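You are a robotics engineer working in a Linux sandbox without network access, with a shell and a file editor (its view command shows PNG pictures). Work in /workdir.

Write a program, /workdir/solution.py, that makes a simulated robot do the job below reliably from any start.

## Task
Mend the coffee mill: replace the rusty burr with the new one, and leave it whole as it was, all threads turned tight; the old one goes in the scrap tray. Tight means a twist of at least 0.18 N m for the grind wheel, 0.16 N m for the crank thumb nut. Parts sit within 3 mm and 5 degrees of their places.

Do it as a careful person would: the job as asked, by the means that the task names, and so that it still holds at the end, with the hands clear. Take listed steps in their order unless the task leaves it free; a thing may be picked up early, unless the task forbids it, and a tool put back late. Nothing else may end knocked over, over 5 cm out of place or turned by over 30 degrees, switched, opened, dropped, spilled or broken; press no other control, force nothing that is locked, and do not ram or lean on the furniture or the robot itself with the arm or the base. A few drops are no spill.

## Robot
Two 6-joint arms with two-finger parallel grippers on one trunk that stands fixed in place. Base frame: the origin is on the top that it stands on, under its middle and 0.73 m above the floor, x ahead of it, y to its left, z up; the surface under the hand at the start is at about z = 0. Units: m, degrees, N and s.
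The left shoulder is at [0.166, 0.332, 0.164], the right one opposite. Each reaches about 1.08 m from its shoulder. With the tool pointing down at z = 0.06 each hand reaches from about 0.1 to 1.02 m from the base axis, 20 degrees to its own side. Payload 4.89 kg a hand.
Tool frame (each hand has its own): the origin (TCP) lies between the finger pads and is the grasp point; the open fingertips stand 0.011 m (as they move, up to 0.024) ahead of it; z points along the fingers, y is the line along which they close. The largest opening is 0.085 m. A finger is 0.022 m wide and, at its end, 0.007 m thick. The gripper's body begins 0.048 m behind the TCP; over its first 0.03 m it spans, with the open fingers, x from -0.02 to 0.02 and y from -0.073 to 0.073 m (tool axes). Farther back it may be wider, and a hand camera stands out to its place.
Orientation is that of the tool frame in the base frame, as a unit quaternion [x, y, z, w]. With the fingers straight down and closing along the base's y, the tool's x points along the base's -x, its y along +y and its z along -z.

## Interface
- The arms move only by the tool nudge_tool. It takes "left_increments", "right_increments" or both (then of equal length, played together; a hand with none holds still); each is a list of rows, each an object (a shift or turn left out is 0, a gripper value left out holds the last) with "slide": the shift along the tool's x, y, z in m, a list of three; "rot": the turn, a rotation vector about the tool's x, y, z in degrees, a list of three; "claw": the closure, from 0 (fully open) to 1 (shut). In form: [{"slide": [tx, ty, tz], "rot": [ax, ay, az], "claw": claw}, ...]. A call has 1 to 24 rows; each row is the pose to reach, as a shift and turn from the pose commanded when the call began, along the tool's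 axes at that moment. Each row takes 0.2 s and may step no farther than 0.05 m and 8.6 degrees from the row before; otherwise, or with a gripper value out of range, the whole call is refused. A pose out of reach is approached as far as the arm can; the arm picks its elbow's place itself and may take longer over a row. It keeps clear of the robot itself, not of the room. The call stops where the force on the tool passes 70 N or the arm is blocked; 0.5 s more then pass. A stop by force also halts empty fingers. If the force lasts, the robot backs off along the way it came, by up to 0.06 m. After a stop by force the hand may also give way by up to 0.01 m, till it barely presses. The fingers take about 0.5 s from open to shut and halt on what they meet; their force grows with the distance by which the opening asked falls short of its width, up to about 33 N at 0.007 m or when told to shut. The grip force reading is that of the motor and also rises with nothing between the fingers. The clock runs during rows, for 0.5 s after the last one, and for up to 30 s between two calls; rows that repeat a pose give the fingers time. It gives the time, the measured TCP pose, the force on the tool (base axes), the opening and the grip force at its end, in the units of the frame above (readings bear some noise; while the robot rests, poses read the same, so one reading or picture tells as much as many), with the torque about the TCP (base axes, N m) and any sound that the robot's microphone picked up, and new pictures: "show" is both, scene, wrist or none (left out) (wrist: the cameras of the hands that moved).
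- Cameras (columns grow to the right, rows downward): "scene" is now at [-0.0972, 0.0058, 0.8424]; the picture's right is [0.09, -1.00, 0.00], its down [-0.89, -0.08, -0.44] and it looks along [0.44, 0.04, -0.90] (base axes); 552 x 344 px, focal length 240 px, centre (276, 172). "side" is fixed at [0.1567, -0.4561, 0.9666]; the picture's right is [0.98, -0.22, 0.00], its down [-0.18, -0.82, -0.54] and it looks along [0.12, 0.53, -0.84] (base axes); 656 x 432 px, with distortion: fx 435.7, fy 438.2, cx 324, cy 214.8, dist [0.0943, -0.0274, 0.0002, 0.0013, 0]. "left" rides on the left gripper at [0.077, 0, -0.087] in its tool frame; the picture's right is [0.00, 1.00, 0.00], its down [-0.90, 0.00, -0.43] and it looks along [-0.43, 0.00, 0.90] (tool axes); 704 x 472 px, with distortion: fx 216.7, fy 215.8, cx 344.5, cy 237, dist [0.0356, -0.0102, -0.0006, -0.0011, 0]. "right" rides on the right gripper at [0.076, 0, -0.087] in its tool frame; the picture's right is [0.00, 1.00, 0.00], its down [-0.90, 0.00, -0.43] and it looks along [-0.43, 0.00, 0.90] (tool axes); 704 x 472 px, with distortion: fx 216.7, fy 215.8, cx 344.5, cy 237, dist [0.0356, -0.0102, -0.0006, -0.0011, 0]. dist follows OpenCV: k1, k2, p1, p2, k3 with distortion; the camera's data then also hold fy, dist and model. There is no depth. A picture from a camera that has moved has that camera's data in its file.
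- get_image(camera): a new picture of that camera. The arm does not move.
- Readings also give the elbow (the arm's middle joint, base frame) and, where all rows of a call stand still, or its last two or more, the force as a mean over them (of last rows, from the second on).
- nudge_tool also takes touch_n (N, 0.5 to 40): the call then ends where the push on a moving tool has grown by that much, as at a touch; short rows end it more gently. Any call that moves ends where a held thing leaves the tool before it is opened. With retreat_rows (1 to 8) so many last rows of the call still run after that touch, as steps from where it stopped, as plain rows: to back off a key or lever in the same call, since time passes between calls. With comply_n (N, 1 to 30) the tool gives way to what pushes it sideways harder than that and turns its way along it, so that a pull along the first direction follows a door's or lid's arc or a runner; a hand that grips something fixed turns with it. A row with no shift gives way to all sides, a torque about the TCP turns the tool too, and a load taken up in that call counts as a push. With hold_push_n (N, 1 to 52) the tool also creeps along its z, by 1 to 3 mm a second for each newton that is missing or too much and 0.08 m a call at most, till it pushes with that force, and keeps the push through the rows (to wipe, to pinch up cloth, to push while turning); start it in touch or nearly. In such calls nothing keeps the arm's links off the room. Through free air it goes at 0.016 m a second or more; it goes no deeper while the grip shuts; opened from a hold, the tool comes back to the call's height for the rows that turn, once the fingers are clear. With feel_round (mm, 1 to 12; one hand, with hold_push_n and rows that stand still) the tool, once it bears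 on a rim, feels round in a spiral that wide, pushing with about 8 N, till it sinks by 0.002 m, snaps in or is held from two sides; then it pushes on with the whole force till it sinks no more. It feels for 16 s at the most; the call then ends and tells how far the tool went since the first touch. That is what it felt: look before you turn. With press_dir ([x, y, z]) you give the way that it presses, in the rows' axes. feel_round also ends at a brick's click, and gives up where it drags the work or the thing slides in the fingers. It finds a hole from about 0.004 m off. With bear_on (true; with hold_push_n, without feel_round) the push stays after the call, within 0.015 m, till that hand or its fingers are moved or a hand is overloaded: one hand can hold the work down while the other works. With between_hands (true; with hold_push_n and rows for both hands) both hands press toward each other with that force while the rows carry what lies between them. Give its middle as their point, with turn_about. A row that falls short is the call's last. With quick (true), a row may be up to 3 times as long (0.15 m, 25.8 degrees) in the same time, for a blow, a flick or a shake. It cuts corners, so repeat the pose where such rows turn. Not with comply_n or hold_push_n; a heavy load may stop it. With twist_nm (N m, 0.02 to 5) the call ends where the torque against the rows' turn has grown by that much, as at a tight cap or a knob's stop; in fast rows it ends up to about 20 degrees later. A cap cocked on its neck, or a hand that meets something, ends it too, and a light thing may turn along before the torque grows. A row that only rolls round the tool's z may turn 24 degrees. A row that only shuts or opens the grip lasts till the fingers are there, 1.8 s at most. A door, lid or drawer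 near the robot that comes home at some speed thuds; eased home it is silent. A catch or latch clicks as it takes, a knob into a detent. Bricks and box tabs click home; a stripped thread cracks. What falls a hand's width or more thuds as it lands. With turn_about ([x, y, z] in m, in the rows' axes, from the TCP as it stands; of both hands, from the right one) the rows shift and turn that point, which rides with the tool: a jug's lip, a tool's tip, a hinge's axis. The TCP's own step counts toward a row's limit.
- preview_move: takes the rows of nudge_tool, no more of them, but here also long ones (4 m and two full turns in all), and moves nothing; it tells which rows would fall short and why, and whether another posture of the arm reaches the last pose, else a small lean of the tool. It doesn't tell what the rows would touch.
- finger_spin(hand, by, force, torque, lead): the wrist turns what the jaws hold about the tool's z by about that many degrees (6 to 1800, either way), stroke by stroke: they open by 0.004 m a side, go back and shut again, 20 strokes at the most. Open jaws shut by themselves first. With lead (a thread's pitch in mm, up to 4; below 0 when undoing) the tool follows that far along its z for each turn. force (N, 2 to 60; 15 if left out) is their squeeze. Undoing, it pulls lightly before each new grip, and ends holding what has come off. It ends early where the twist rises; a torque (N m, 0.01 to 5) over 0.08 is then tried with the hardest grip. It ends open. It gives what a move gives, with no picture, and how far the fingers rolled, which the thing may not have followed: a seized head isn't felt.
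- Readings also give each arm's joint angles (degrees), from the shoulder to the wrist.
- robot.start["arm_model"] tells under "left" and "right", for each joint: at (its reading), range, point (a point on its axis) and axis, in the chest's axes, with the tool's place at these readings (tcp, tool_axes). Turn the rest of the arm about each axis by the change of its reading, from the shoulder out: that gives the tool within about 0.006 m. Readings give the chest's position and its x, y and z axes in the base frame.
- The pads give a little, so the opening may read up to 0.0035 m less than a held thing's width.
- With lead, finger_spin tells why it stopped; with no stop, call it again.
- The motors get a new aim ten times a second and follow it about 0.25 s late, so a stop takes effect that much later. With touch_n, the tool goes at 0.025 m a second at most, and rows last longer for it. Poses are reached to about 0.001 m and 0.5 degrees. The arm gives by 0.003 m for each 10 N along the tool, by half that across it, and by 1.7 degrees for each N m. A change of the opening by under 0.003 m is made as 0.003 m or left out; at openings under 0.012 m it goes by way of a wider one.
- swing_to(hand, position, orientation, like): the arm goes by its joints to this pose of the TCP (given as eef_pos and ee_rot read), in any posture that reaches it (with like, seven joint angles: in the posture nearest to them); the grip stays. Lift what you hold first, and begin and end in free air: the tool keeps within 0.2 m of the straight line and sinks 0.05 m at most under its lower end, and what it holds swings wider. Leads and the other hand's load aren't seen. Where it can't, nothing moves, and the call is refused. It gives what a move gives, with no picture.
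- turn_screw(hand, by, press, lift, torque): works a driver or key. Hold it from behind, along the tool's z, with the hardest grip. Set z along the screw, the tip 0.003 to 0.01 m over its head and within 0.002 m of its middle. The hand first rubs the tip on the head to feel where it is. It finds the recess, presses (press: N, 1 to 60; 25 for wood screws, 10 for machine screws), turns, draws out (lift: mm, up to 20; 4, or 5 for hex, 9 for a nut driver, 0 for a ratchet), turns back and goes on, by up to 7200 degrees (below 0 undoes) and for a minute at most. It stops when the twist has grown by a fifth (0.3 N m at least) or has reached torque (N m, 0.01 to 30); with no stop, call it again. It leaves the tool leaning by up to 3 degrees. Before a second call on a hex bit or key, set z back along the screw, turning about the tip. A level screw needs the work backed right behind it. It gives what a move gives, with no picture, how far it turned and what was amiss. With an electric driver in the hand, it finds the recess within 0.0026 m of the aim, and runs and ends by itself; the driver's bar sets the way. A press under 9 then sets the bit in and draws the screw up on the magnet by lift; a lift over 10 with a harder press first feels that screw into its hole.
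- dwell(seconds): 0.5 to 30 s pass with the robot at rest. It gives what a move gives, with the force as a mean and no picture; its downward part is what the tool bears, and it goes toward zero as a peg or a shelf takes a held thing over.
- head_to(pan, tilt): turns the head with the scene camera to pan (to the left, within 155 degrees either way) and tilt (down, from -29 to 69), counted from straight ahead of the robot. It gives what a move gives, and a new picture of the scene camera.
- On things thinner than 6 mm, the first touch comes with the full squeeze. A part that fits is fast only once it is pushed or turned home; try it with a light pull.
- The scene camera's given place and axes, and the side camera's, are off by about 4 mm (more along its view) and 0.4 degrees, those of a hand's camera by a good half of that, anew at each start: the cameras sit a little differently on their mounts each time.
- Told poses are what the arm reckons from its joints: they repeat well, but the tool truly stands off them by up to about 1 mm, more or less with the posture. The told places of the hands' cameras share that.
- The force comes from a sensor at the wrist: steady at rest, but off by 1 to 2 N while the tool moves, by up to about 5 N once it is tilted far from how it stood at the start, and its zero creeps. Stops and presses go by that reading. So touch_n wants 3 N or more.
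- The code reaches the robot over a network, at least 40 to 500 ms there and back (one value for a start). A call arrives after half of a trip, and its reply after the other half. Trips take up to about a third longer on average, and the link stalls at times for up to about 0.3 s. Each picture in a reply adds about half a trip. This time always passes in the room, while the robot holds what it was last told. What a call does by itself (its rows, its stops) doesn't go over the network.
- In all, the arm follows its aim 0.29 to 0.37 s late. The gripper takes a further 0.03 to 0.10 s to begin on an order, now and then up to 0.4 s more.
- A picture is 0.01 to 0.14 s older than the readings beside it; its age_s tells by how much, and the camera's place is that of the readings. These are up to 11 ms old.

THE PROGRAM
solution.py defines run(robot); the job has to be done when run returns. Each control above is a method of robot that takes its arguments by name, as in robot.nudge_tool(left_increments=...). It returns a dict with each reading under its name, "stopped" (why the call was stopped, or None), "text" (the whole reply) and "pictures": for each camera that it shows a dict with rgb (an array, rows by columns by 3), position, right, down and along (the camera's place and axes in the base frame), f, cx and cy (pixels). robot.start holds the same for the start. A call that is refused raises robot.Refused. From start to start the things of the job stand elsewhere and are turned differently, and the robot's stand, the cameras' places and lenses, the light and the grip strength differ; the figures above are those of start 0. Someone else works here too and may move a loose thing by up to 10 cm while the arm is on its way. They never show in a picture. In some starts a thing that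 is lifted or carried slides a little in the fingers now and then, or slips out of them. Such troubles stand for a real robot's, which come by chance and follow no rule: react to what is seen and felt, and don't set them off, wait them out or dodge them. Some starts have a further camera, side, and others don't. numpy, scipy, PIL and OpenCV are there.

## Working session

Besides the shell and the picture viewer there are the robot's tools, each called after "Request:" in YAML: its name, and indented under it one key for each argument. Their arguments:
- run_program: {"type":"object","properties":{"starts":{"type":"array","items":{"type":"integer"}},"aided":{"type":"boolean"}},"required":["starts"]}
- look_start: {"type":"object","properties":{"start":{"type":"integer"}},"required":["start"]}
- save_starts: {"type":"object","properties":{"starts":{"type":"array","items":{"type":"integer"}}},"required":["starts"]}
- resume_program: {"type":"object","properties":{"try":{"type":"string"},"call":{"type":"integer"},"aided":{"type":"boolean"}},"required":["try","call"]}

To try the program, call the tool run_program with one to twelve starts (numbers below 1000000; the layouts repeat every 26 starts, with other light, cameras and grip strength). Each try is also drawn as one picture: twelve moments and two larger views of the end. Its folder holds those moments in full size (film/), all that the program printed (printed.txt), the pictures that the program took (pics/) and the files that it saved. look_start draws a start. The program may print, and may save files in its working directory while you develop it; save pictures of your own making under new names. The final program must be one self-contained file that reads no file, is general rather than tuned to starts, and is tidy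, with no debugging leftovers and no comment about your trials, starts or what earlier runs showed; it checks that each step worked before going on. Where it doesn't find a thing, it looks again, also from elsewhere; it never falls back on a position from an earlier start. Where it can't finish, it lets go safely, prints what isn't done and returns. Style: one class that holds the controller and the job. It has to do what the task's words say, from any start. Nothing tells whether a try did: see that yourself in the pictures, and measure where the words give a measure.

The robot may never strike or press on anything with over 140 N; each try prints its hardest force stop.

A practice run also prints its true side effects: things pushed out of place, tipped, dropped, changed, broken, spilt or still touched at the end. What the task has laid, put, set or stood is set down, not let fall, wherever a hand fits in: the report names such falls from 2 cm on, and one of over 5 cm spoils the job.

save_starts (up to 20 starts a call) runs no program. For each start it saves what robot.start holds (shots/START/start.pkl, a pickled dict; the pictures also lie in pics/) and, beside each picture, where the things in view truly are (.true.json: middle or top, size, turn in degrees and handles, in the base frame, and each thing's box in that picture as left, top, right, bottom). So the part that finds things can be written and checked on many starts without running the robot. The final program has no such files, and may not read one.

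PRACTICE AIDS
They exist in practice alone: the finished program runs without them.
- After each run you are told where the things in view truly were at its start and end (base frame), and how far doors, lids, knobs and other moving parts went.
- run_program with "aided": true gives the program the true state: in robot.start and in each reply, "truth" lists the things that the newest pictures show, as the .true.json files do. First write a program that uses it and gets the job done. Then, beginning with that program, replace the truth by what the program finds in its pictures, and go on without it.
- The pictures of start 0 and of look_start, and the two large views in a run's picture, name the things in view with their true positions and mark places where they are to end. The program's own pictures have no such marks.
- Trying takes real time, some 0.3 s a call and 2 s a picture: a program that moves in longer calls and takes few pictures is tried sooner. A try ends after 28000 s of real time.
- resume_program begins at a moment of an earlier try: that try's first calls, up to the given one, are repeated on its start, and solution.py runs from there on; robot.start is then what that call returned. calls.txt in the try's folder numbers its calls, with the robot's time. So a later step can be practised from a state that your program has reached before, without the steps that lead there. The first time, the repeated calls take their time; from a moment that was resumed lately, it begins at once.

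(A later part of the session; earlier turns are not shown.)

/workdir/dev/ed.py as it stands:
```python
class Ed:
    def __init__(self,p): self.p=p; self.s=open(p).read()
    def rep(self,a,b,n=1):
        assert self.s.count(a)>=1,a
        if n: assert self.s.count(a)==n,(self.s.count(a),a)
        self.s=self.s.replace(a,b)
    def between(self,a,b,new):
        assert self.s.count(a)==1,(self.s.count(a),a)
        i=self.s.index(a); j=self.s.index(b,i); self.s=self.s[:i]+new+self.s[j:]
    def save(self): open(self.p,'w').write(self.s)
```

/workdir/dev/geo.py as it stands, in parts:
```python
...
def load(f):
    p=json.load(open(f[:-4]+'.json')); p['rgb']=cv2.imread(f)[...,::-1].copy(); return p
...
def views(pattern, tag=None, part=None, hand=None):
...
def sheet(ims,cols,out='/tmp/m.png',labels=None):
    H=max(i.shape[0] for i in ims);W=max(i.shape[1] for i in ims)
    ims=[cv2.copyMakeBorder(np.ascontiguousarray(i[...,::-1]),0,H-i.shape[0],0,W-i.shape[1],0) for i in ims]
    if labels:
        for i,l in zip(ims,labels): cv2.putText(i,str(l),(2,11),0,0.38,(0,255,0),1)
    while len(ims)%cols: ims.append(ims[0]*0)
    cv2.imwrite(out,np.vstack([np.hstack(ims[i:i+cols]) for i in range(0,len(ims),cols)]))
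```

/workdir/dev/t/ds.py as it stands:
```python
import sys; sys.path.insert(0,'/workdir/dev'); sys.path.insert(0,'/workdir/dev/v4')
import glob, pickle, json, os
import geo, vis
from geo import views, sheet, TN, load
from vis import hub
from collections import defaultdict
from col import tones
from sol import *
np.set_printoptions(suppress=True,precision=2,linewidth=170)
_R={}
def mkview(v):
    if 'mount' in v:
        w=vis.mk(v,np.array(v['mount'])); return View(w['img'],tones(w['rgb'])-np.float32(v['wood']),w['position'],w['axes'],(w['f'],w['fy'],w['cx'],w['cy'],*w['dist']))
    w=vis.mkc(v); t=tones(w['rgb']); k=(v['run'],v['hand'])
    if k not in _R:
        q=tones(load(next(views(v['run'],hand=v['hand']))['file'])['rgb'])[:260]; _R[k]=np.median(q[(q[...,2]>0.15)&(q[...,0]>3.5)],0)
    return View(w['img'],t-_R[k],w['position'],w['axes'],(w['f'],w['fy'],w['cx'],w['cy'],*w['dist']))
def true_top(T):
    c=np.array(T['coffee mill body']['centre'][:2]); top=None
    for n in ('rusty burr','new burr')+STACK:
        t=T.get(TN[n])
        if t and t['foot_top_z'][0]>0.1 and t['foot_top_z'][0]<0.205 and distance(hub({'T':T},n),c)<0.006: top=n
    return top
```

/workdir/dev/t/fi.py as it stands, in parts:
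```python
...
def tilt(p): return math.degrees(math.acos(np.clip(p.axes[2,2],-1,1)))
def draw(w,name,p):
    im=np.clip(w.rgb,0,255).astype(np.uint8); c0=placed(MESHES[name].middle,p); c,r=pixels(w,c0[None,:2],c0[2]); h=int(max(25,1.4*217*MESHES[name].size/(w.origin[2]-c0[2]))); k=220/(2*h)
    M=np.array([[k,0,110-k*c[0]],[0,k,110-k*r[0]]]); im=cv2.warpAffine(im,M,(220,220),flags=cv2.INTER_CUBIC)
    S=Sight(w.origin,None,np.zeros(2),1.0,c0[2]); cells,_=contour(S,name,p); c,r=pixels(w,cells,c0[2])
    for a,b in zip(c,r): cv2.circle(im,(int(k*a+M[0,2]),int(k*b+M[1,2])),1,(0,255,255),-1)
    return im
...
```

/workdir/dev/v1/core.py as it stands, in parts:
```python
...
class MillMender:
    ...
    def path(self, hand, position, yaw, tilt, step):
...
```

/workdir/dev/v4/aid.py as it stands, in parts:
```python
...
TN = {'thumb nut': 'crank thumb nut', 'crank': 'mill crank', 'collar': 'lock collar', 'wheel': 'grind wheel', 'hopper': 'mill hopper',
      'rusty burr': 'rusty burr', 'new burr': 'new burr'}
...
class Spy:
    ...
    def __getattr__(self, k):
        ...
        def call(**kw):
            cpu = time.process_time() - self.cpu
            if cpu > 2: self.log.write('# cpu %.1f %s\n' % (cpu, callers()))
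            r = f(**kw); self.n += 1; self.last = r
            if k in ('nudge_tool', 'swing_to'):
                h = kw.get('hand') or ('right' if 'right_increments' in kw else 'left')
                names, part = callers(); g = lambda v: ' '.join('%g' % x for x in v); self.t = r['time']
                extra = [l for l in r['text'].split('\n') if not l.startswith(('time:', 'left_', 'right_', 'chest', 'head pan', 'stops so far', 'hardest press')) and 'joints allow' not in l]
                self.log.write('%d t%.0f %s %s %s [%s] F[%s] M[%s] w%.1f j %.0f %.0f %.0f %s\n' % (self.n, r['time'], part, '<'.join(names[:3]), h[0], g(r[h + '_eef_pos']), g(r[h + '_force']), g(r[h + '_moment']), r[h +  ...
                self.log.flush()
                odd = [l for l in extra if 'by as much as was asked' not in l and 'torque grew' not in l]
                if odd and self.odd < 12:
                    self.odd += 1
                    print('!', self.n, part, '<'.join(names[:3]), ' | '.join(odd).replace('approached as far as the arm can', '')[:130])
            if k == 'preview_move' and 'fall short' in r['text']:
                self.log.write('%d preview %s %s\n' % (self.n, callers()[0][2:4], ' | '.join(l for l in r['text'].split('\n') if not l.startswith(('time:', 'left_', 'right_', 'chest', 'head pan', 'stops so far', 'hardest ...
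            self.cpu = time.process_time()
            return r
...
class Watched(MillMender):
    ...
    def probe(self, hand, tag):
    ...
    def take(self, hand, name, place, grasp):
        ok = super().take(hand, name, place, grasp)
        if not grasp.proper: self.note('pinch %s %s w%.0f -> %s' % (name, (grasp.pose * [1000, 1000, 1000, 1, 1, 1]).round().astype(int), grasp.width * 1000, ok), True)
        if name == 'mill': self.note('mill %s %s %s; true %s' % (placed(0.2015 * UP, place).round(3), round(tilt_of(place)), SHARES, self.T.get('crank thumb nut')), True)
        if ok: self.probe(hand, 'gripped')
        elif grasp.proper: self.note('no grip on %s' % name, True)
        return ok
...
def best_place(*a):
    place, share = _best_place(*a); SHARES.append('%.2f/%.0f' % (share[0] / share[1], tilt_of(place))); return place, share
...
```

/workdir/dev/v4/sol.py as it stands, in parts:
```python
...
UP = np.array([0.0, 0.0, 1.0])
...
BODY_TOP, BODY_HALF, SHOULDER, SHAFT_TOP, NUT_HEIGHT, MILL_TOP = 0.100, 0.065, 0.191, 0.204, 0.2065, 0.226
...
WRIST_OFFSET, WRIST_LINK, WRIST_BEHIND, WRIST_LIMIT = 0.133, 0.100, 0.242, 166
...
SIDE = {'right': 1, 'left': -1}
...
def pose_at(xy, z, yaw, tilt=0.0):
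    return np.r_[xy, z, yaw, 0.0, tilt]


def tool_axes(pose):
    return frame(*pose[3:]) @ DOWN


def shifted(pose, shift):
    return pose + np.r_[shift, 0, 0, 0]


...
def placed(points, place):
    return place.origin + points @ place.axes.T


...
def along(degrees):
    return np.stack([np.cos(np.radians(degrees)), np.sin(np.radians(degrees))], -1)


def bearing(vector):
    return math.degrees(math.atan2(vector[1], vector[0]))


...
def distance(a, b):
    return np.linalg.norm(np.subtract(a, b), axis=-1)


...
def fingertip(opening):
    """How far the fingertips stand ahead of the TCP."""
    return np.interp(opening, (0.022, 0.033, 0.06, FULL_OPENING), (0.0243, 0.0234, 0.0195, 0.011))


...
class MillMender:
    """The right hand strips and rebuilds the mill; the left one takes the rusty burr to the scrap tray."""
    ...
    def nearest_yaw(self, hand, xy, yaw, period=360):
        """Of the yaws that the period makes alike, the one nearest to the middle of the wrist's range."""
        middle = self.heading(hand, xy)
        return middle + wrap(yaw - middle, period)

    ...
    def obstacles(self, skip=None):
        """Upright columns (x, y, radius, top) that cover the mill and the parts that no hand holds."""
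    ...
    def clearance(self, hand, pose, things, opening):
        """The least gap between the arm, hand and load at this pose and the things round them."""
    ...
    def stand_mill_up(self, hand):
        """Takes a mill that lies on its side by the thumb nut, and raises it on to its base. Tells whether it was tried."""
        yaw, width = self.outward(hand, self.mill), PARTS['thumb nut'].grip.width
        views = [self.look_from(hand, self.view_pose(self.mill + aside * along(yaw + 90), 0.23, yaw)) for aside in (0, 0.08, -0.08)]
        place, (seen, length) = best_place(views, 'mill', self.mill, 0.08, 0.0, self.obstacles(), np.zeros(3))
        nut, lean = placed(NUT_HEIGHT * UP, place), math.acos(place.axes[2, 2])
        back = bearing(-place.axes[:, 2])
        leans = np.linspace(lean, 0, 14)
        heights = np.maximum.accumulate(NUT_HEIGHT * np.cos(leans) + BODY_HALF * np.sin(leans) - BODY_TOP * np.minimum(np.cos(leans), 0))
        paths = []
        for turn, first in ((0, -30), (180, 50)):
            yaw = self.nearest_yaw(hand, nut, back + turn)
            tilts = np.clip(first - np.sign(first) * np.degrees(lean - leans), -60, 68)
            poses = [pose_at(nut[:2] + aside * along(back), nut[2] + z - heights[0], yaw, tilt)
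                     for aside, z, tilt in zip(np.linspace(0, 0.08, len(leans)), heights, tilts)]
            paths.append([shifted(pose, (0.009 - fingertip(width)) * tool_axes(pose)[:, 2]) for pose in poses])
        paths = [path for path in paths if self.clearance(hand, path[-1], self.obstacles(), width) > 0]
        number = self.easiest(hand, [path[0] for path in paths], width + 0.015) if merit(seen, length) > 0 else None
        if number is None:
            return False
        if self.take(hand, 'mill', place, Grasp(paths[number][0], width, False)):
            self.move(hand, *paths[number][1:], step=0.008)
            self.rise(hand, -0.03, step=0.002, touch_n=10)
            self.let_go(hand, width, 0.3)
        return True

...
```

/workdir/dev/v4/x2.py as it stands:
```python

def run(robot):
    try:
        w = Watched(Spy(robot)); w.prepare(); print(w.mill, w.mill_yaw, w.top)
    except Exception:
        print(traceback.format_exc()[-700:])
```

```bash
cd /workdir; tail -n 8 runs/034_start8/calls.log | cut -c1-330; cat > /tmp/q.py <<'E'
import sys; sys.path.insert(0,'/workdir/dev/t')
from fi import *
ims=[]
for r,xy in (('034_start8',(0.302,-0.126)),('034_start60',(0.238,0.006))):
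    vs=list(views(r))[-3:]; ws=[mkview(v) for v in vs]
    p,a=best_place(ws,'mill',np.array(xy),0.08,0.0,np.zeros((0,4)),np.zeros(3)); print(a,placed(0.2015*UP,p)*1000,tilt(p),bearing(p.axes[:,2]),vs[0]['T']['crank thumb nut']['centre'])
    ims+=[cv2.resize(draw(w,'mill',p),None,fx=1.6,fy=1.6) for w in ws]
sheet(ims,3,'/tmp/a.png')
E
python /tmp/q.py
```

```text
14 t22  travel<stand_mill_up<prepare r [0.3509 -0.0666 0.3201] F[-0.2 -0.1 0.9] M[0.02 -0.04 -0.03] w60.4 j 33 -7 -17 
15 t24  travel<stand_mill_up<prepare r [0.3516 -0.0668 0.2301] F[-0.1 -0.5 0.5] M[0.09 -0.03 0] w60.4 j 33 -5 -17 
17 t26  travel<stand_mill_up<prepare r [0.3517 -0.0669 0.3203] F[0.2 -0.2 0.2] M[0.04 0.03 0] w60.4 j 33 -7 -17 
18 t27  travel<stand_mill_up<prepare r [0.2892 -0.0155 0.32] F[-1.1 -0.9 0.9] M[0.17 -0.16 -0.01] w60.4 j 44 -6 -7 
19 t29  travel<stand_mill_up<prepare r [0.2893 -0.0154 0.2295] F[0 0.2 1] M[-0.01 0 0] w60.4 j 44 -4 -7 
21 t30  travel<stand_mill_up<prepare r [0.2892 -0.0166 0.32] F[-0.9 0 -0.2] M[0.01 -0.12 -0.02] w60.4 j 44 -6 -7 
22 t32  travel<stand_mill_up<prepare r [0.4126 -0.118 0.32] F[-0.2 0 0.3] M[0.01 -0.01 0] w60.4 j 24 -6 -27 
23 t34  travel<stand_mill_up<prepare r [0.4127 -0.1178 0.2306] F[-0.4 -0.6 1] M[0.09 -0.06 0.01] w60.4 j 24 -4 -27 
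(np.float64(0.52140292074608), np.float64(1.0171631205879357)) [ 296.4  -182.2    35.84] 105.00000000000001 -87.61904761904762 [0.297, -0.18, 0.036]
(np.float64(0.8446365786255283), np.float64(1.3860411103589074)) [204.17 -52.99  62.71] 93.94026426650505 -108.3051628367464 [0.203, -0.052, 0.063]
```

View /tmp/a.png

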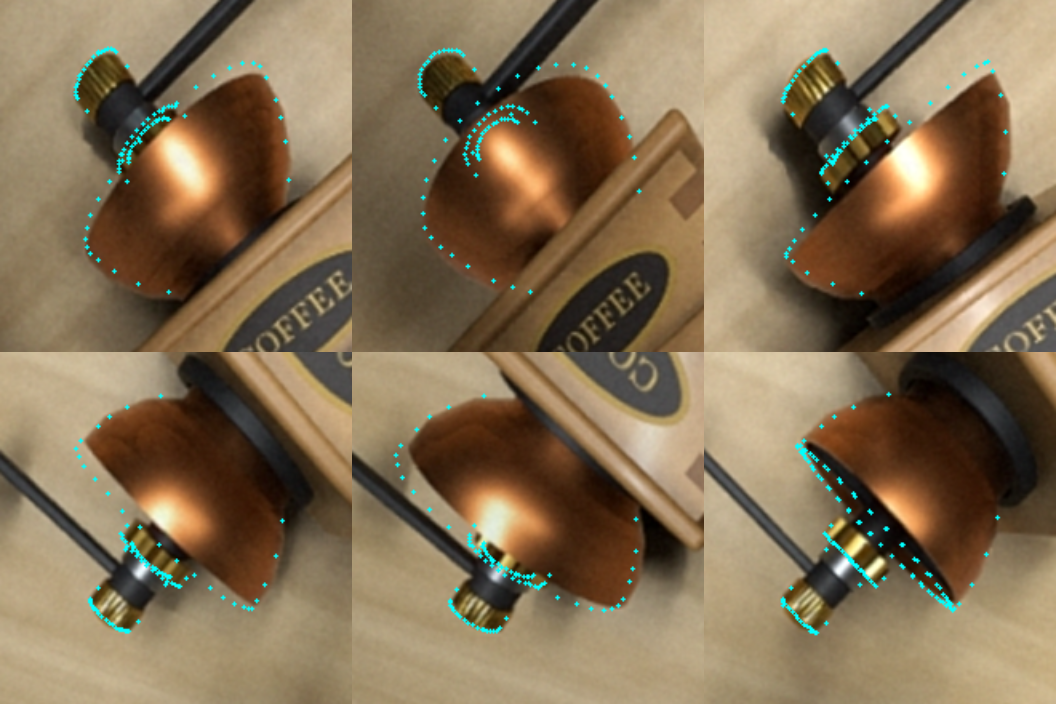

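```bash
cd /workdir; cat > /tmp/q.py <<'E'
import sys; sys.path.insert(0,'/workdir/dev/t')
from ds import *
class R: pass
r=R(); r.start=pickle.load(open('/workdir/shots/8/start.pkl','rb')); m=MillMender(r); print(m.base)
m.table_room=np.ones(m.table.shape[:2]); m.mill=np.array([0.3,-0.12]); width=0.0235
for hand in SIDE:
 for nut,lean,back in (((0.296,-0.187,0.035),105,92),((0.203,-0.057,0.063),92,71),((0.275,-0.146,0.063),91,89)):
  nut=np.array(nut); lean=math.radians(lean); leans=np.linspace(lean,0,14)
  heights = np.maximum.accumulate(NUT_HEIGHT * np.cos(leans) + BODY_HALF * np.sin(leans) - BODY_TOP * np.minimum(np.cos(leans), 0))
  for turn, first in ((0, -30), (0,-20),(180, 50),(180,30)):
    yaw = m.nearest_yaw(hand, nut, back + turn)
    tilts = np.clip(first - np.sign(first) * np.degrees(lean - leans), -60, 68)
    poses = [pose_at(nut[:2] + aside * along(back), nut[2] + z - heights[0], yaw, tilt) for aside, z, tilt in zip(np.linspace(0, 0.08, len(leans)), heights, tilts)]
    path=[shifted(pose, (0.009 - fingertip(width)) * tool_axes(pose)[:, 2]) for pose in poses]
    print(hand,nut,turn,first,round(yaw),[round(m.clearance(hand,p,m.obstacles(),width+0.015)*1000) for p in path[::3]+path[-1:]], [distance((p[:3]-WRIST_BEHIND*tool_axes(p)[:,2])[:2],m.base[hand]).round(2) for p in (path[0],path[-1])])
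E
python /tmp/q.py | sed 's/np.float64//g'
```

```text
{'right': array([ 0.06, -0.42]), 'left': array([0.06, 0.42])}
right [ 0.3  -0.19  0.04] 0 -30 92 [-1000, 101, 156, 175, 162, 161] [(0.26), (0.6)]
right [ 0.3  -0.19  0.04] 0 -20 92 [64, 128, 179, 170, 162, 161] [(0.28), (0.6)]
right [ 0.3  -0.19  0.04] 180 50 -88 [-1000, 77, 85, 161, 169, 165] [(0.25), (0.57)]
right [ 0.3  -0.19  0.04] 180 30 -88 [-1000, 101, 156, 175, 164, 163] [(0.26), (0.58)]
right [ 0.2  -0.06  0.06] 0 -30 71 [-1000, 112, 163, 158, 153, 152] [(0.26), (0.7)]
right [ 0.2  -0.06  0.06] 0 -20 71 [92, 137, 162, 156, 152, 152] [(0.3), (0.71)]
right [ 0.2  -0.06  0.06] 180 50 -109 [-1000, 82, 105, 163, 156, 155] [(0.19), (0.64)]
right [ 0.2  -0.06  0.06] 180 30 -109 [-1000, 112, 163, 158, 153, 152] [(0.26), (0.69)]
right [ 0.28 -0.15  0.06] 0 -30 89 [-1000, 83, 144, 172, 159, 156] [(0.26), (0.62)]
right [ 0.28 -0.15  0.06] 0 -20 89 [92, 117, 169, 166, 156, 155] [(0.28), (0.63)]
right [ 0.28 -0.15  0.06] 180 50 -91 [-1000, 41, 77, 149, 168, 164] [(0.23), (0.57)]
right [ 0.28 -0.15  0.06] 180 30 -91 [-1000, 83, 144, 172, 159, 157] [(0.26), (0.62)]
left [ 0.3  -0.19  0.04] 0 -30 92 [50, 128, 197, 227, 181, 175] [(0.77), (0.37)]
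left [ 0.3  -0.19  0.04] 0 -20 92 [64, 128, 193, 221, 175, 175] [(0.73), (0.37)]
left [ 0.3  -0.19  0.04] 180 50 -88 [49, 124, 199, 237, 195, 177] [(0.84), (0.39)]
left [ 0.3  -0.19  0.04] 180 30 -88 [60, 128, 197, 197, 166, 166] [(0.77), (0.38)]
left [ 0.2  -0.06  0.06] 0 -30 71 [78, 162, 216, 237, 228, 223] [(0.61), (0.31)]
left [ 0.2  -0.06  0.06] 0 -20 71 [92, 163, 213, 232, 219, 214] [(0.57), (0.3)]
left [ 0.2  -0.06  0.06] 180 50 -109 [77, 156, 216, 245, 223, 207] [(0.67), (0.33)]
left [ 0.2  -0.06  0.06] 180 30 -109 [88, 162, 216, 222, 179, 167] [(0.61), (0.31)]
left [ 0.28 -0.15  0.06] 0 -30 89 [78, 163, 215, 236, 227, 221] [(0.73), (0.34)]
left [ 0.28 -0.15  0.06] 0 -20 89 [92, 163, 212, 231, 205, 185] [(0.69), (0.33)]
left [ 0.28 -0.15  0.06] 180 50 -91 [77, 157, 215, 243, 223, 208] [(0.79), (0.39)]
left [ 0.28 -0.15  0.06] 180 30 -91 [88, 163, 215, 221, 179, 165] [(0.73), (0.34)]
```

```bash
cd /workdir; python - <<'E'
import sys; sys.path.insert(0,'/workdir/dev')
from ed import Ed
e=Ed('/workdir/dev/v4/sol.py')
e.rep("for turn, first in ((0, -30), (180, 50)):","for turn, first in ((0, -30), (0, -22), (0, -12), (180, 50), (180, 30)):")
e.rep("np.degrees(lean - leans), -60, 68)","np.degrees(lean - leans), -65, 72)")
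e.save()
E
cat dev/v4/sol.py dev/v4/aid.py dev/v4/x2.py > solution.py
```

```text
(no output)
```

Request:
run_program:
  starts: [8,60]
  aided: true

```text
start 8: the program ran to its end; ended at 109 s after 65 calls; force stops 0; side effects: none; picture: runs/035_start8/film.png
truly, at the start (base frame, m): coffee mill body middle [0.294, -0.084, 0.062], turned -178.0 degrees; new burr middle [0.26, -0.367, 0.02], turned -64.0 degrees; mill hopper middle [0.295, -0.114, 0.053], turned -178.0 degrees; lock collar middle [0.296, -0.156, 0.043], turned 180.0 degrees; mill crank middle [0.247, -0.182, 0.032], turned -179.0 degrees; grind wheel middle [0.296, -0.147, 0.045], turned -180.0 degrees; crank thumb nut middle [0.297, -0.18, 0.036], turned 179.0 degrees; cmill scrap top [0.218, 0.324, 0.004], turned -110.0 degrees; coffee mill drawer middle [0.292, -0.018, 0.101], slid to -0.0 (shut 0.0, open 0.06); coffee mill leaflet middle [0.625, -0.093, 0.133], turned -92.0 degrees
truly, at the end (base frame, m): coffee mill body middle [0.288, -0.013, 0.102], turned 179.0 degrees; new burr middle [0.26, -0.367, 0.02], turned -64.0 degrees; mill hopper middle [0.288, -0.014, 0.133], turned 179.0 degrees; lock collar middle [0.288, -0.013, 0.176], turned -179.0 degrees; mill crank middle [0.238, -0.012, 0.203], turned 178.0 degrees; grind wheel middle [0.288, -0.013, 0.168], turned 179.0 degrees; crank thumb nut middle [0.288, -0.013, 0.201], turned -170.0 degrees; rusty burr middle [0.288, -0.013, 0.119], turned -163.0 degrees; cmill scrap top [0.218, 0.324, 0.004], turned -110.0 degrees; coffee mill drawer middle [0.288, 0.007, 0.028], slid to 0.0001 (shut 0.0, open 0.06); coffee mill leaflet middle [0.625, -0.093, 0.133], turned -92.0 degrees; scrap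 tray middle [0.218, 0.324, 0.015], turned -110.0 degrees
truly, parts that move: coffee mill drawer slides from 0 (shut) to 60 (open) mm: -0 at the start, -0 to 0.1 on the way, 0.1 at the end
13 survey False [ 0.302 -0.126]
30 pinch mill [ 297 -193   49   92    0  -22] w24 -> True
30 mill [ 0.296 -0.182  0.036] 105 ['0.52/105']; true {'name': 'crank thumb nut', 'centre': [0.297, -0.18, 0.036], 'size': [0.024, 0.023, 0.017], 'yaw': 179.0, 'tilt': 105, 'foot_top_z': [0.022, 0.051]}
39 MOVED coffee mill body [0.294, -0.084, 0.062] -178.0 -> [0.288, -0.013, 0.102] 179.0 tilt 0
39 MOVED mill hopper [0.295, -0.114, 0.053] -178.0 -> [0.288, -0.014, 0.133] 179.0 tilt 0
39 MOVED lock collar [0.296, -0.156, 0.043] 180.0 -> [0.288, -0.013, 0.176] -179.0 tilt 0
39 MOVED mill crank [0.247, -0.182, 0.032] -179.0 -> [0.238, -0.012, 0.203] 178.0 tilt 0
39 MOVED grind wheel [0.296, -0.147, 0.045] -180.0 -> [0.288, -0.013, 0.168] 179.0 tilt 0
39 MOVED crank thumb nut [0.297, -0.18, 0.036] 179.0 -> [0.288, -0.013, 0.201] -170.0 tilt 0
[ 0.2889839 -0.0140469] 179.5 thumb nut

start 60: the program ran to its end; ended at 125 s after 65 calls; force stops 0; side effects: none; picture: runs/035_start60/film.png
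truly, at the start (base frame, m): coffee mill body middle [0.236, 0.041, 0.064], turned 161.0 degrees; new burr middle [0.26, -0.367, 0.02], turned -64.0 degrees; mill hopper middle [0.226, 0.012, 0.063], turned 160.0 degrees; lock collar middle [0.211, -0.029, 0.063], turned 160.0 degrees; mill crank middle [0.156, -0.038, 0.058], turned 160.0 degrees; grind wheel middle [0.214, -0.02, 0.063], turned 161.0 degrees; crank thumb nut middle [0.203, -0.052, 0.063], turned 160.0 degrees; rusty burr middle [0.23, 0.026, 0.063], turned 161.0 degrees; cmill scrap top [0.218, 0.324, 0.004], turned -110.0 degrees; coffee mill leaflet middle [0.625, -0.093, 0.133], turned -92.0 degrees; coffee mill drawer middle [0.261, 0.111, 0.086], slid to -0.0 (shut 0.0, open 0.06)
truly, at the end (base frame, m): coffee mill body middle [0.228, 0.017, 0.102], turned 162.0 degrees; new burr middle [0.26, -0.367, 0.02], turned -64.0 degrees; mill hopper middle [0.228, 0.017, 0.133], turned -179.0 degrees; lock collar middle [0.228, 0.017, 0.176], turned 167.0 degrees; mill crank middle [0.18, 0.029, 0.203], turned 167.0 degrees; grind wheel middle [0.228, 0.017, 0.168], turned 165.0 degrees; crank thumb nut middle [0.228, 0.017, 0.201], turned 179.0 degrees; rusty burr middle [0.228, 0.017, 0.119], turned 170.0 degrees; cmill scrap top [0.218, 0.324, 0.004], turned -110.0 degrees; coffee mill drawer middle [0.235, 0.037, 0.028], slid to 0.0 (shut 0.0, open 0.06); coffee mill leaflet middle [0.625, -0.093, 0.133], turned -92.0 degrees; blue parts tray middle [0.26, -0.367, 0.006], turned -64.0 degrees
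truly, parts that move: coffee mill drawer slides from 0 (shut) to 60 (open) mm: -0 at the start, -0 to -0 on the way, 0 at the end
13 survey False [0.238 0.006]
31 pinch mill [201 -63  77  71   0 -22] w24 -> True
31 mill [ 0.204 -0.053  0.063] 94 ['0.61/94']; true {'name': 'crank thumb nut', 'centre': [0.203, -0.052, 0.063], 'size': [0.024, 0.023, 0.017], 'yaw': 160.0, 'tilt': 91, 'foot_top_z': [0.05, 0.076]}
39 MOVED coffee mill body [0.236, 0.041, 0.064] 161.0 -> [0.228, 0.017, 0.102] 162.0 tilt 0
39 MOVED lock collar [0.211, -0.029, 0.063] 160.0 -> [0.228, 0.017, 0.176] 167.0 tilt 0
39 MOVED mill crank [0.156, -0.038, 0.059] 160.0 -> [0.18, 0.029, 0.203] 167.0 tilt 0
39 MOVED grind wheel [0.214, -0.02, 0.063] 161.0 -> [0.228, 0.017, 0.168] 165.0 tilt 0
39 MOVED crank thumb nut [0.203, -0.052, 0.063] 160.0 -> [0.228, 0.017, 0.201] 179.0 tilt 0
[0.2286855  0.01603771] 162.25 thumb nut
```

```bash
cd /workdir; sed -n '/pinch mill/,+9p' runs/035_start8/calls.log | cut -c1-230 | grep -v "^#"; sed -n '/pinch mill/,+9p' runs/035_start60/calls.log | cut -c1-230| grep -v "^#"
```

```text
31 t53  stand_mill_up<prepare r [0.2946 -0.143 0.1812] F[0.1 0.9 -5.7] M[0.18 -0.04 -0.02] w23.2 j 42 -3 -48 
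32 t56  stand_mill_up<prepare r [0.2924 -0.0922 0.2226] F[-1.2 -2.6 8.2] M[0.19 0.03 -0.22] w23.2 j 55 26 -13 
33 t57  stand_mill_up<prepare r [0.2924 -0.0919 0.2224] F[0.2 -0.9 -3.2] M[0.35 0.04 -0.12] w22.8 j 55 26 -13 stopped in row 4 (right hand): the force on the tool changed by as much as was asked; the commanded pose now lies on the
34 t58  jaws<let_go<stand_mill_up r [0.2922 -0.093 0.2226] F[0.8 -2.9 2.7] M[0.42 0 -0.07] w36.0 j 55 26 -13 
35 t61  let_go<stand_mill_up<prepare r [0.2912 -0.0648 0.3009] F[0.6 -2.5 2.9] M[0.44 -0.03 -0.08] w36.0 j 57 26 -12 
36 t62  travel<survey<prepare r [0.2914 -0.0648 0.3205] F[0.8 -2.6 2.8] M[0.44 0 -0.07] w36.0 j 57 26 -12 
37 t66  travel<survey<prepare r [0.4877 -0.3186 0.3998] F[-0.9 -0.3 0.9] M[0.05 -0.14 -0.01] w60.0 j -4 -8 -9 
38 t68  travel<survey<prepare r [0.4976 -0.3402 0.3999] F[-0.3 0.5 0.6] M[-0.06 -0.03 -0.03] w60.0 j -7 -9 -7 
32 t62  stand_mill_up<prepare r [0.2178 -0.0137 0.2071] F[1.3 3.2 -8.6] M[-0.1 0.16 -0.09] w23.2 j 55 7 -15 
33 t65  stand_mill_up<prepare r [0.2324 0.0312 0.2251] F[1.3 2.6 -15] M[-0.3 0.13 -0.1] w22.8 j 59 42 -4 
34 t68  stand_mill_up<prepare r [0.2337 0.0315 0.2156] F[1.6 3.2 -12.3] M[-0.39 0.2 -0.05] w22.8 j 59 43 -4 stopped in row 9 (right hand): the force on the tool changed by as much as was asked; the commanded pose now lies on the r
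35 t69  jaws<let_go<stand_mill_up r [0.2325 0.0314 0.2157] F[1.5 3.3 -2.9] M[-0.5 0.25 -0.09] w35.9 j 59 43 -4 
36 t71  let_go<stand_mill_up<prepare r [0.2418 0.0585 0.2996] F[1 3.4 -3.5] M[-0.58 0.25 -0.04] w35.9 j 60 46 -4 
37 t72  travel<survey<prepare r [0.2414 0.0581 0.32] F[0.8 3.2 -3.7] M[-0.59 0.25 -0.03] w35.9 j 60 46 -4 
38 t77  travel<survey<prepare r [0.4971 -0.3409 0.4002] F[0.3 0.3 -0.7] M[-0.03 0.06 0] w60.0 j -8 -9 -8 
```

```bash
cd /workdir; python - <<'E'
import sys; sys.path.insert(0,'/workdir/dev')
from ed import Ed
e=Ed('/workdir/dev/v4/sol.py')
e.rep("- BODY_TOP * np.minimum(np.cos(leans), 0))\n","- BODY_TOP * np.minimum(np.cos(leans), 0))\n        heights += np.linspace(0, 0.008, len(leans))\n")
e.save()
a=Ed('/workdir/dev/v4/aid.py')
a.rep("        if ok: self.probe(hand, 'gripped')","        if ok: self.held |= set(TN.values()) | {'coffee mill body'} if name == 'mill' else {TN[name]}; self.probe(hand, 'gripped')")
a.rep("'by as much as was asked' not in l and 'torque grew' not in l","'by as much as was asked' not in l and 'torque grew' not in l and 'heard: thud' not in l and 'left the tool' not in l")
a.save()
E
cat dev/v4/sol.py dev/v4/aid.py dev/v4/drop.py > solution.py
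```

```text
(no output)
```

Request:
run_program:
  starts: [142,143,144,145]
  aided: true

```text
start 142: the program ran to its end; ended at 188 s after 92 calls; force stops 0; side effects: none; picture: runs/036_start142/film.png
truly, at the start (base frame, m): coffee mill body middle [0.175, -0.085, 0.102], turned -128.0 degrees; new burr middle [0.258, -0.265, 0.02], turned -88.0 degrees; mill hopper middle [0.175, -0.085, 0.133], turned -128.0 degrees; mill crank middle [0.145, -0.124, 0.203], turned -128.0 degrees; grind wheel middle [0.175, -0.085, 0.168], turned -128.0 degrees; crank thumb nut middle [0.175, -0.085, 0.201], turned -128.0 degrees; rusty burr middle [0.175, -0.085, 0.119], turned -128.0 degrees; cmill scrap top [0.256, 0.449, 0.004], turned -66.0 degrees; coffee mill leaflet middle [0.656, 0.158, 0.133], turned -89.0 degrees
truly, at the end (base frame, m): coffee mill body middle [0.191, -0.047, 0.102], turned 33.0 degrees; new burr middle [0.258, -0.265, 0.02], turned -88.0 degrees; mill hopper middle [0.191, -0.047, 0.133], turned 33.0 degrees; lock collar middle [0.191, -0.046, 0.177], turned 32.0 degrees; mill crank middle [0.234, -0.019, 0.2], turned 34.0 degrees; grind wheel middle [0.191, -0.047, 0.168], turned 40.0 degrees; crank thumb nut middle [0.394, 0.093, 0.009], turned -44.0 degrees; rusty burr middle [0.191, -0.047, 0.119], turned 37.0 degrees; cmill scrap top [0.256, 0.449, 0.004], turned -66.0 degrees; coffee mill drawer middle [0.202, -0.064, 0.028], slid to 0.0 (shut 0.0, open 0.06); coffee mill leaflet middle [0.656, 0.158, 0.133], turned -89.0 degrees
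truly, parts that move: coffee mill drawer slides from 0 (shut) to 60 (open) mm: 0 at the start, 0 to 0 on the way, 0 at the end
67 LOST thumb nut at [ 0.184 -0.07   0.251] in ['set_down', 'lay_aside']
! 88 thumb nut travel<set_down<lay_aside stopped in row 2 (right hand): the arm was blocked (hand on something outside); the commanded pose is now the measured one
Stopped because the way is blocked for the thumb nut. Not done: take the thumb nut off; take the crank off; take the collar off; take the wheel off; take the hopper off; put the rusty burr in the scrap tray; measure the bare mill; put the new burr on; put the hopper on; put the wheel on; put the collar on; put the crank on; put the thumb nut on.

start 143: the program ran to its end; ended at 1307 s after 732 calls; force stops 0; side effects: cmill burr worn was dropped, not set down; cmill crank was dropped, not set down; cmill burr was dropped, not set down; picture: runs/036_start143/film.png
truly, at the start (base frame, m): coffee mill body middle [0.223, -0.15, 0.102], turned -86.0 degrees; new burr middle [0.237, -0.413, 0.02], turned -78.0 degrees; mill hopper middle [0.223, -0.15, 0.133], turned -86.0 degrees; lock collar middle [0.223, -0.15, 0.176], turned -86.0 degrees; mill crank middle [0.227, -0.2, 0.203], turned -86.0 degrees; grind wheel middle [0.223, -0.15, 0.168], turned -86.0 degrees; crank thumb nut middle [0.223, -0.15, 0.201], turned -86.0 degrees; rusty burr middle [0.223, -0.15, 0.119], turned -86.0 degrees; cmill scrap top [0.234, 0.247, 0.004], turned -104.0 degrees; coffee mill leaflet middle [0.621, -0.101, 0.133], turned -94.0 degrees; blue parts tray middle [0.237, -0.413, 0.006], turned -78.0 degrees
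truly, at the end (base frame, m): coffee mill body middle [0.235, -0.147, 0.102], turned -90.0 degrees; new burr middle [0.235, -0.147, 0.119], turned -84.0 degrees; mill hopper middle [0.235, -0.147, 0.133], turned -92.0 degrees; lock collar middle [0.235, -0.147, 0.176], turned -93.0 degrees; mill crank middle [0.232, -0.196, 0.203], turned -94.0 degrees; grind wheel middle [0.235, -0.147, 0.167], turned 7.0 degrees; crank thumb nut middle [0.235, -0.147, 0.201], turned 141.0 degrees; rusty burr middle [0.239, 0.24, 0.02], turned 173.0 degrees; cmill scrap top [0.234, 0.247, 0.004], turned -104.0 degrees; coffee mill drawer middle [0.214, -0.147, 0.028], slid to 0.0 (shut 0.0, open 0.06); coffee mill leaflet middle [0.621, -0.101, 0.133], turned -94.0 degrees
truly, parts that move: coffee mill drawer slides from 0 (shut) to 60 (open) mm: 0 at the start, 0 to 0 on the way, 0 at the end
73 mill err [2.3 0.6] yaw -0.2 top crank / crank
139 LOST wheel at [ 0.241 -0.145  0.25 ] in ['set_down', 'lay_aside']
141 mill err [2.4 0.2] yaw -0.8 top wheel / wheel
165 mill err [2.4 0.8] yaw -0.2 top hopper / hopper
182 mill err [2.  0.5] yaw -0.5 top rusty burr / rusty burr
218 LOST rusty burr at [ 0.229 -0.108  0.268] in ['travel', 'find_scrap_tray']
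280 LOST new burr at [ 0.253 -0.171  0.276] in ['fit', 'install']
303 found new burr at [ 0.273 -0.285] err [2.4 0.6] yaw 0.0 floor 0.000/0.000 tilt 0/0 calls 16
329 MOVED mill hopper [0.588, -0.429, 0.03] 165.0 -> [0.611, -0.472, 0.03] 166.0 tilt 0
334 MOVED mill hopper [0.611, -0.472, 0.03] 166.0 -> [0.622, -0.492, 0.03] 166.0 tilt 0
386 found hopper at [ 0.622 -0.493] err [ 0.2 -1.5] yaw -0.0 floor 0.000/0.000 tilt 0/0 calls 61
395 LOST hopper at [ 0.606 -0.44   0.172] in ['fit', 'install']
446 found hopper at [ 0.613 -0.457] err [ 1.  -1.6] yaw 1.3 floor 0.000/0.000 tilt 0/0 calls 45
467 mill err [2.2 0.5] yaw -0.2 top hopper / hopper
579 LOST crank at [ 0.233 -0.149  0.259] in ['fit', 'install']
606 found crank at [ 0.339 -0.227] err [2.9 0.3] yaw 0.0 floor 0.000/-0.008 tilt 75/75 calls 22
611 pinch crank [ 296 -249   33  101    0  -15] w26 -> True
613 set_down crank [ 447 -461   60 -114    0   60] tilt 0
655 mill err [ 2.3 -0.1] yaw 0.2 top crank / crank
The mill is mended and the rusty burr is in the scrap tray.

start 144: the program ran to its end; ended at 447 s after 243 calls; force stops 0; side effects: none; picture: runs/036_start144/film.png
truly, at the start (base frame, m): coffee mill body middle [0.28, 0.192, 0.102], turned -42.0 degrees; new burr middle [0.225, -0.252, 0.02], turned -95.0 degrees; mill hopper middle [0.28, 0.192, 0.133], turned -42.0 degrees; lock collar middle [0.28, 0.192, 0.176], turned -42.0 degrees; mill crank middle [0.317, 0.159, 0.203], turned -42.0 degrees; grind wheel middle [0.28, 0.192, 0.168], turned -42.0 degrees; crank thumb nut middle [0.28, 0.192, 0.201], turned -42.0 degrees; rusty burr middle [0.28, 0.192, 0.119], turned -42.0 degrees; cmill scrap top [0.246, 0.453, 0.004], turned -101.0 degrees; scrap tray middle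 [0.246, 0.453, 0.015], turned -101.0 degrees
truly, at the end (base frame, m): coffee mill body middle [0.28, 0.19, 0.102], turned -41.0 degrees; new burr middle [0.225, -0.252, 0.02], turned -95.0 degrees; mill hopper middle [0.37, -0.19, 0.03], turned -164.0 degrees; lock collar middle [0.221, -0.009, 0.005], turned -38.0 degrees; mill crank middle [0.371, -0.014, 0.013], turned 119.0 degrees; grind wheel middle [0.29, -0.059, 0.005], turned -63.0 degrees; crank thumb nut middle [0.249, 0.064, 0.009], turned -5.0 degrees; rusty burr middle [0.28, 0.19, 0.119], turned -41.0 degrees; cmill scrap top [0.246, 0.453, 0.004], turned -101.0 degrees; coffee mill drawer middle [0.267, 0.174, 0.028], slid to 0.0 (shut 0.0, open 0.06); scrap tray middle [0.246, 0.453, 0.015], turned -101.0 degrees; coffee mill leaflet middle [0.63, 0.177, 0.133], turned -83.0 degrees
truly, parts that move: coffee mill drawer slides from 0 (shut) to 60 (open) mm: 0 at the start, 0 to 0 on the way, 0 at the end
67 LOST thumb nut at [0.244 0.047 0.071] in ['set_down', 'lay_aside']
98 LOST crank at [0.319 0.153 0.232] in ['set_down', 'lay_aside']
115 found crank at [ 0.372 -0.014] err [ 0.8 -0.3] yaw 0.0 floor 0.000/-0.008 tilt 75/75 calls 13
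Stopped because the left camera cannot be calibrated on the mill. Not done: put the rusty burr in the scrap tray; measure the bare mill; put the new burr on; put the hopper on; put the wheel on; put the collar on; put the crank on; put the thumb nut on.

start 145: the program ran to its end; ended at 1067 s after 791 calls; force stops 0; side effects: none; picture: runs/036_start145/film.png
truly, at the start (base frame, m): coffee mill body middle [0.23, -0.087, 0.102], turned -45.0 degrees; new burr middle [0.221, -0.327, 0.02], turned -110.0 degrees; mill hopper middle [0.23, -0.087, 0.133], turned -45.0 degrees; lock collar middle [0.23, -0.087, 0.176], turned -45.0 degrees; mill crank middle [0.265, -0.122, 0.203], turned -45.0 degrees; grind wheel middle [0.23, -0.087, 0.168], turned -45.0 degrees; crank thumb nut middle [0.23, -0.087, 0.201], turned -45.0 degrees; rusty burr middle [0.23, -0.087, 0.119], turned -45.0 degrees; cmill scrap top [0.266, 0.463, 0.004], turned -73.0 degrees
truly, at the end (base frame, m): coffee mill body middle [0.23, -0.085, 0.102], turned -45.0 degrees; new burr middle [0.23, -0.086, 0.119], turned -79.0 degrees; mill hopper middle [0.23, -0.085, 0.133], turned 136.0 degrees; lock collar middle [0.242, 0.029, 0.005], turned -112.0 degrees; mill crank middle [0.451, -0.2, 0.023], turned 11.0 degrees; grind wheel middle [0.236, -0.068, 0.132], turned 164.0 degrees; crank thumb nut middle [0.36, 0.049, 0.009], turned -50.0 degrees; rusty burr middle [0.274, 0.464, 0.02], turned -87.0 degrees; cmill scrap top [0.266, 0.463, 0.004], turned -73.0 degrees; coffee mill leaflet middle [0.633, 0.096, 0.133], turned -82.0 degrees
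truly, parts that move: coffee mill drawer slides from 0 (shut) to 60 (open) mm: 0 at the start, 0 to 0 on the way, 0 at the end
 -0.116  0.296] in ['set_down', 'lay_aside']
181 LOST hopper at [ 0.23  -0.085  0.191] in ['lift_off', 'take_off']
240 LOST rusty burr at [ 0.276 -0.038  0.268] in ['travel', 'find_scrap_tray']
262 LOST rusty burr at [0.39  0.489 0.2  ] in ['scrap_rusty_burr']
332 LOST new burr at [ 0.245 -0.108  0.276] in ['fit', 'install']
355 found new burr at [ 0.302 -0.162] err [0.5 0.1] yaw 0.0 floor 0.000/-0.015 tilt 111/111 calls 16
360 pinch new burr [ 307 -181   30   92   14   -5] w21 -> True
362 set_down new burr [453 -76  69 -63   0  65] tilt 42
421 LOST hopper at [ 0.43  -0.33   0.101] in ['pick_up', 'install']
452 LOST hopper at [ 0.378 -0.218  0.116] in ['fit', 'install']
521 LOST wheel at [ 0.232 -0.08   0.258] in ['fit', 'install']
549 NOT FOUND wheel (true ([0.236, -0.069, 0.132], 80)) calls 23
564 MOVED grind wheel [0.236, -0.069, 0.132] 161.0 -> [0.425, -0.313, 0.029] -160.0 tilt 80
587 found wheel at [ 0.245 -0.057] err [-179.9  255.8] yaw 0.0 floor 0.082/0.005 tilt 90/80 calls 23
597 found wheel at [ 0.245 -0.057] err [-179.9  255.6] yaw 0.0 floor 0.084/0.005 tilt 90/80 calls 10
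606 found wheel at [ 0.24  -0.063] err [-184.7  250.3] yaw 0.0 floor 0.080/0.005 tilt 88/80 calls 9
640 found wheel at [ 0.245 -0.057] err [-180.1  255.9] yaw 0.0 floor 0.081/0.005 tilt 90/80 calls 34
673 MOVED grind wheel [0.425, -0.313, 0.029] -160.0 -> [0.236, -0.068, 0.132] 164.0 tilt 80
695 found wheel at [ 0.287 -0.061] err [51.1  7.5] yaw 0.0 floor 0.079/0.108 tilt 88/80 calls 20
705 found wheel at [ 0.285 -0.059] err [48.6  8.6] yaw 0.0 floor 0.075/0.108 tilt 87/80 calls 10
715 found wheel at [ 0.288 -0.062] err [51.8  5.5] yaw 0.0 floor 0.079/0.108 tilt 87/80 calls 10
725 found wheel at [ 0.284 -0.059] err [48.1  9.3] yaw 0.0 floor 0.077/0.108 tilt 88/80 calls 10
735 found wheel at [ 0.285 -0.059] err [48.8  8.8] yaw 0.0 floor 0.080/0.108 tilt 87/80 calls 10
756 found wheel at [ 0.646 -0.119] err [409.9 -51.3] yaw 0.0 floor 0.000/0.108 tilt 90/80 calls 21
770 found wheel at [ 0.603 -0.116] err [366.7 -47.8] yaw 0.0 floor 0.066/0.108 tilt 92/80 calls 14
777 found wheel at [ 0.594 -0.119] err [358.3 -50.8] yaw 0.0 floor 0.073/0.108 tilt 94/80 calls 7
784 found wheel at [ 0.606 -0.116] err [369.7 -48.2] yaw 0.0 floor 0.074/0.108 tilt 86/80 calls 7
790 found wheel at [ 0.607 -0.115] err [370.7 -47.1] yaw 0.0 floor 0.075/0.108 tilt 85/80 calls 6
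Stopped because the wheel does not go on. Not done: put the wheel on; put the collar on; put the crank on; put the thumb nut on.
```

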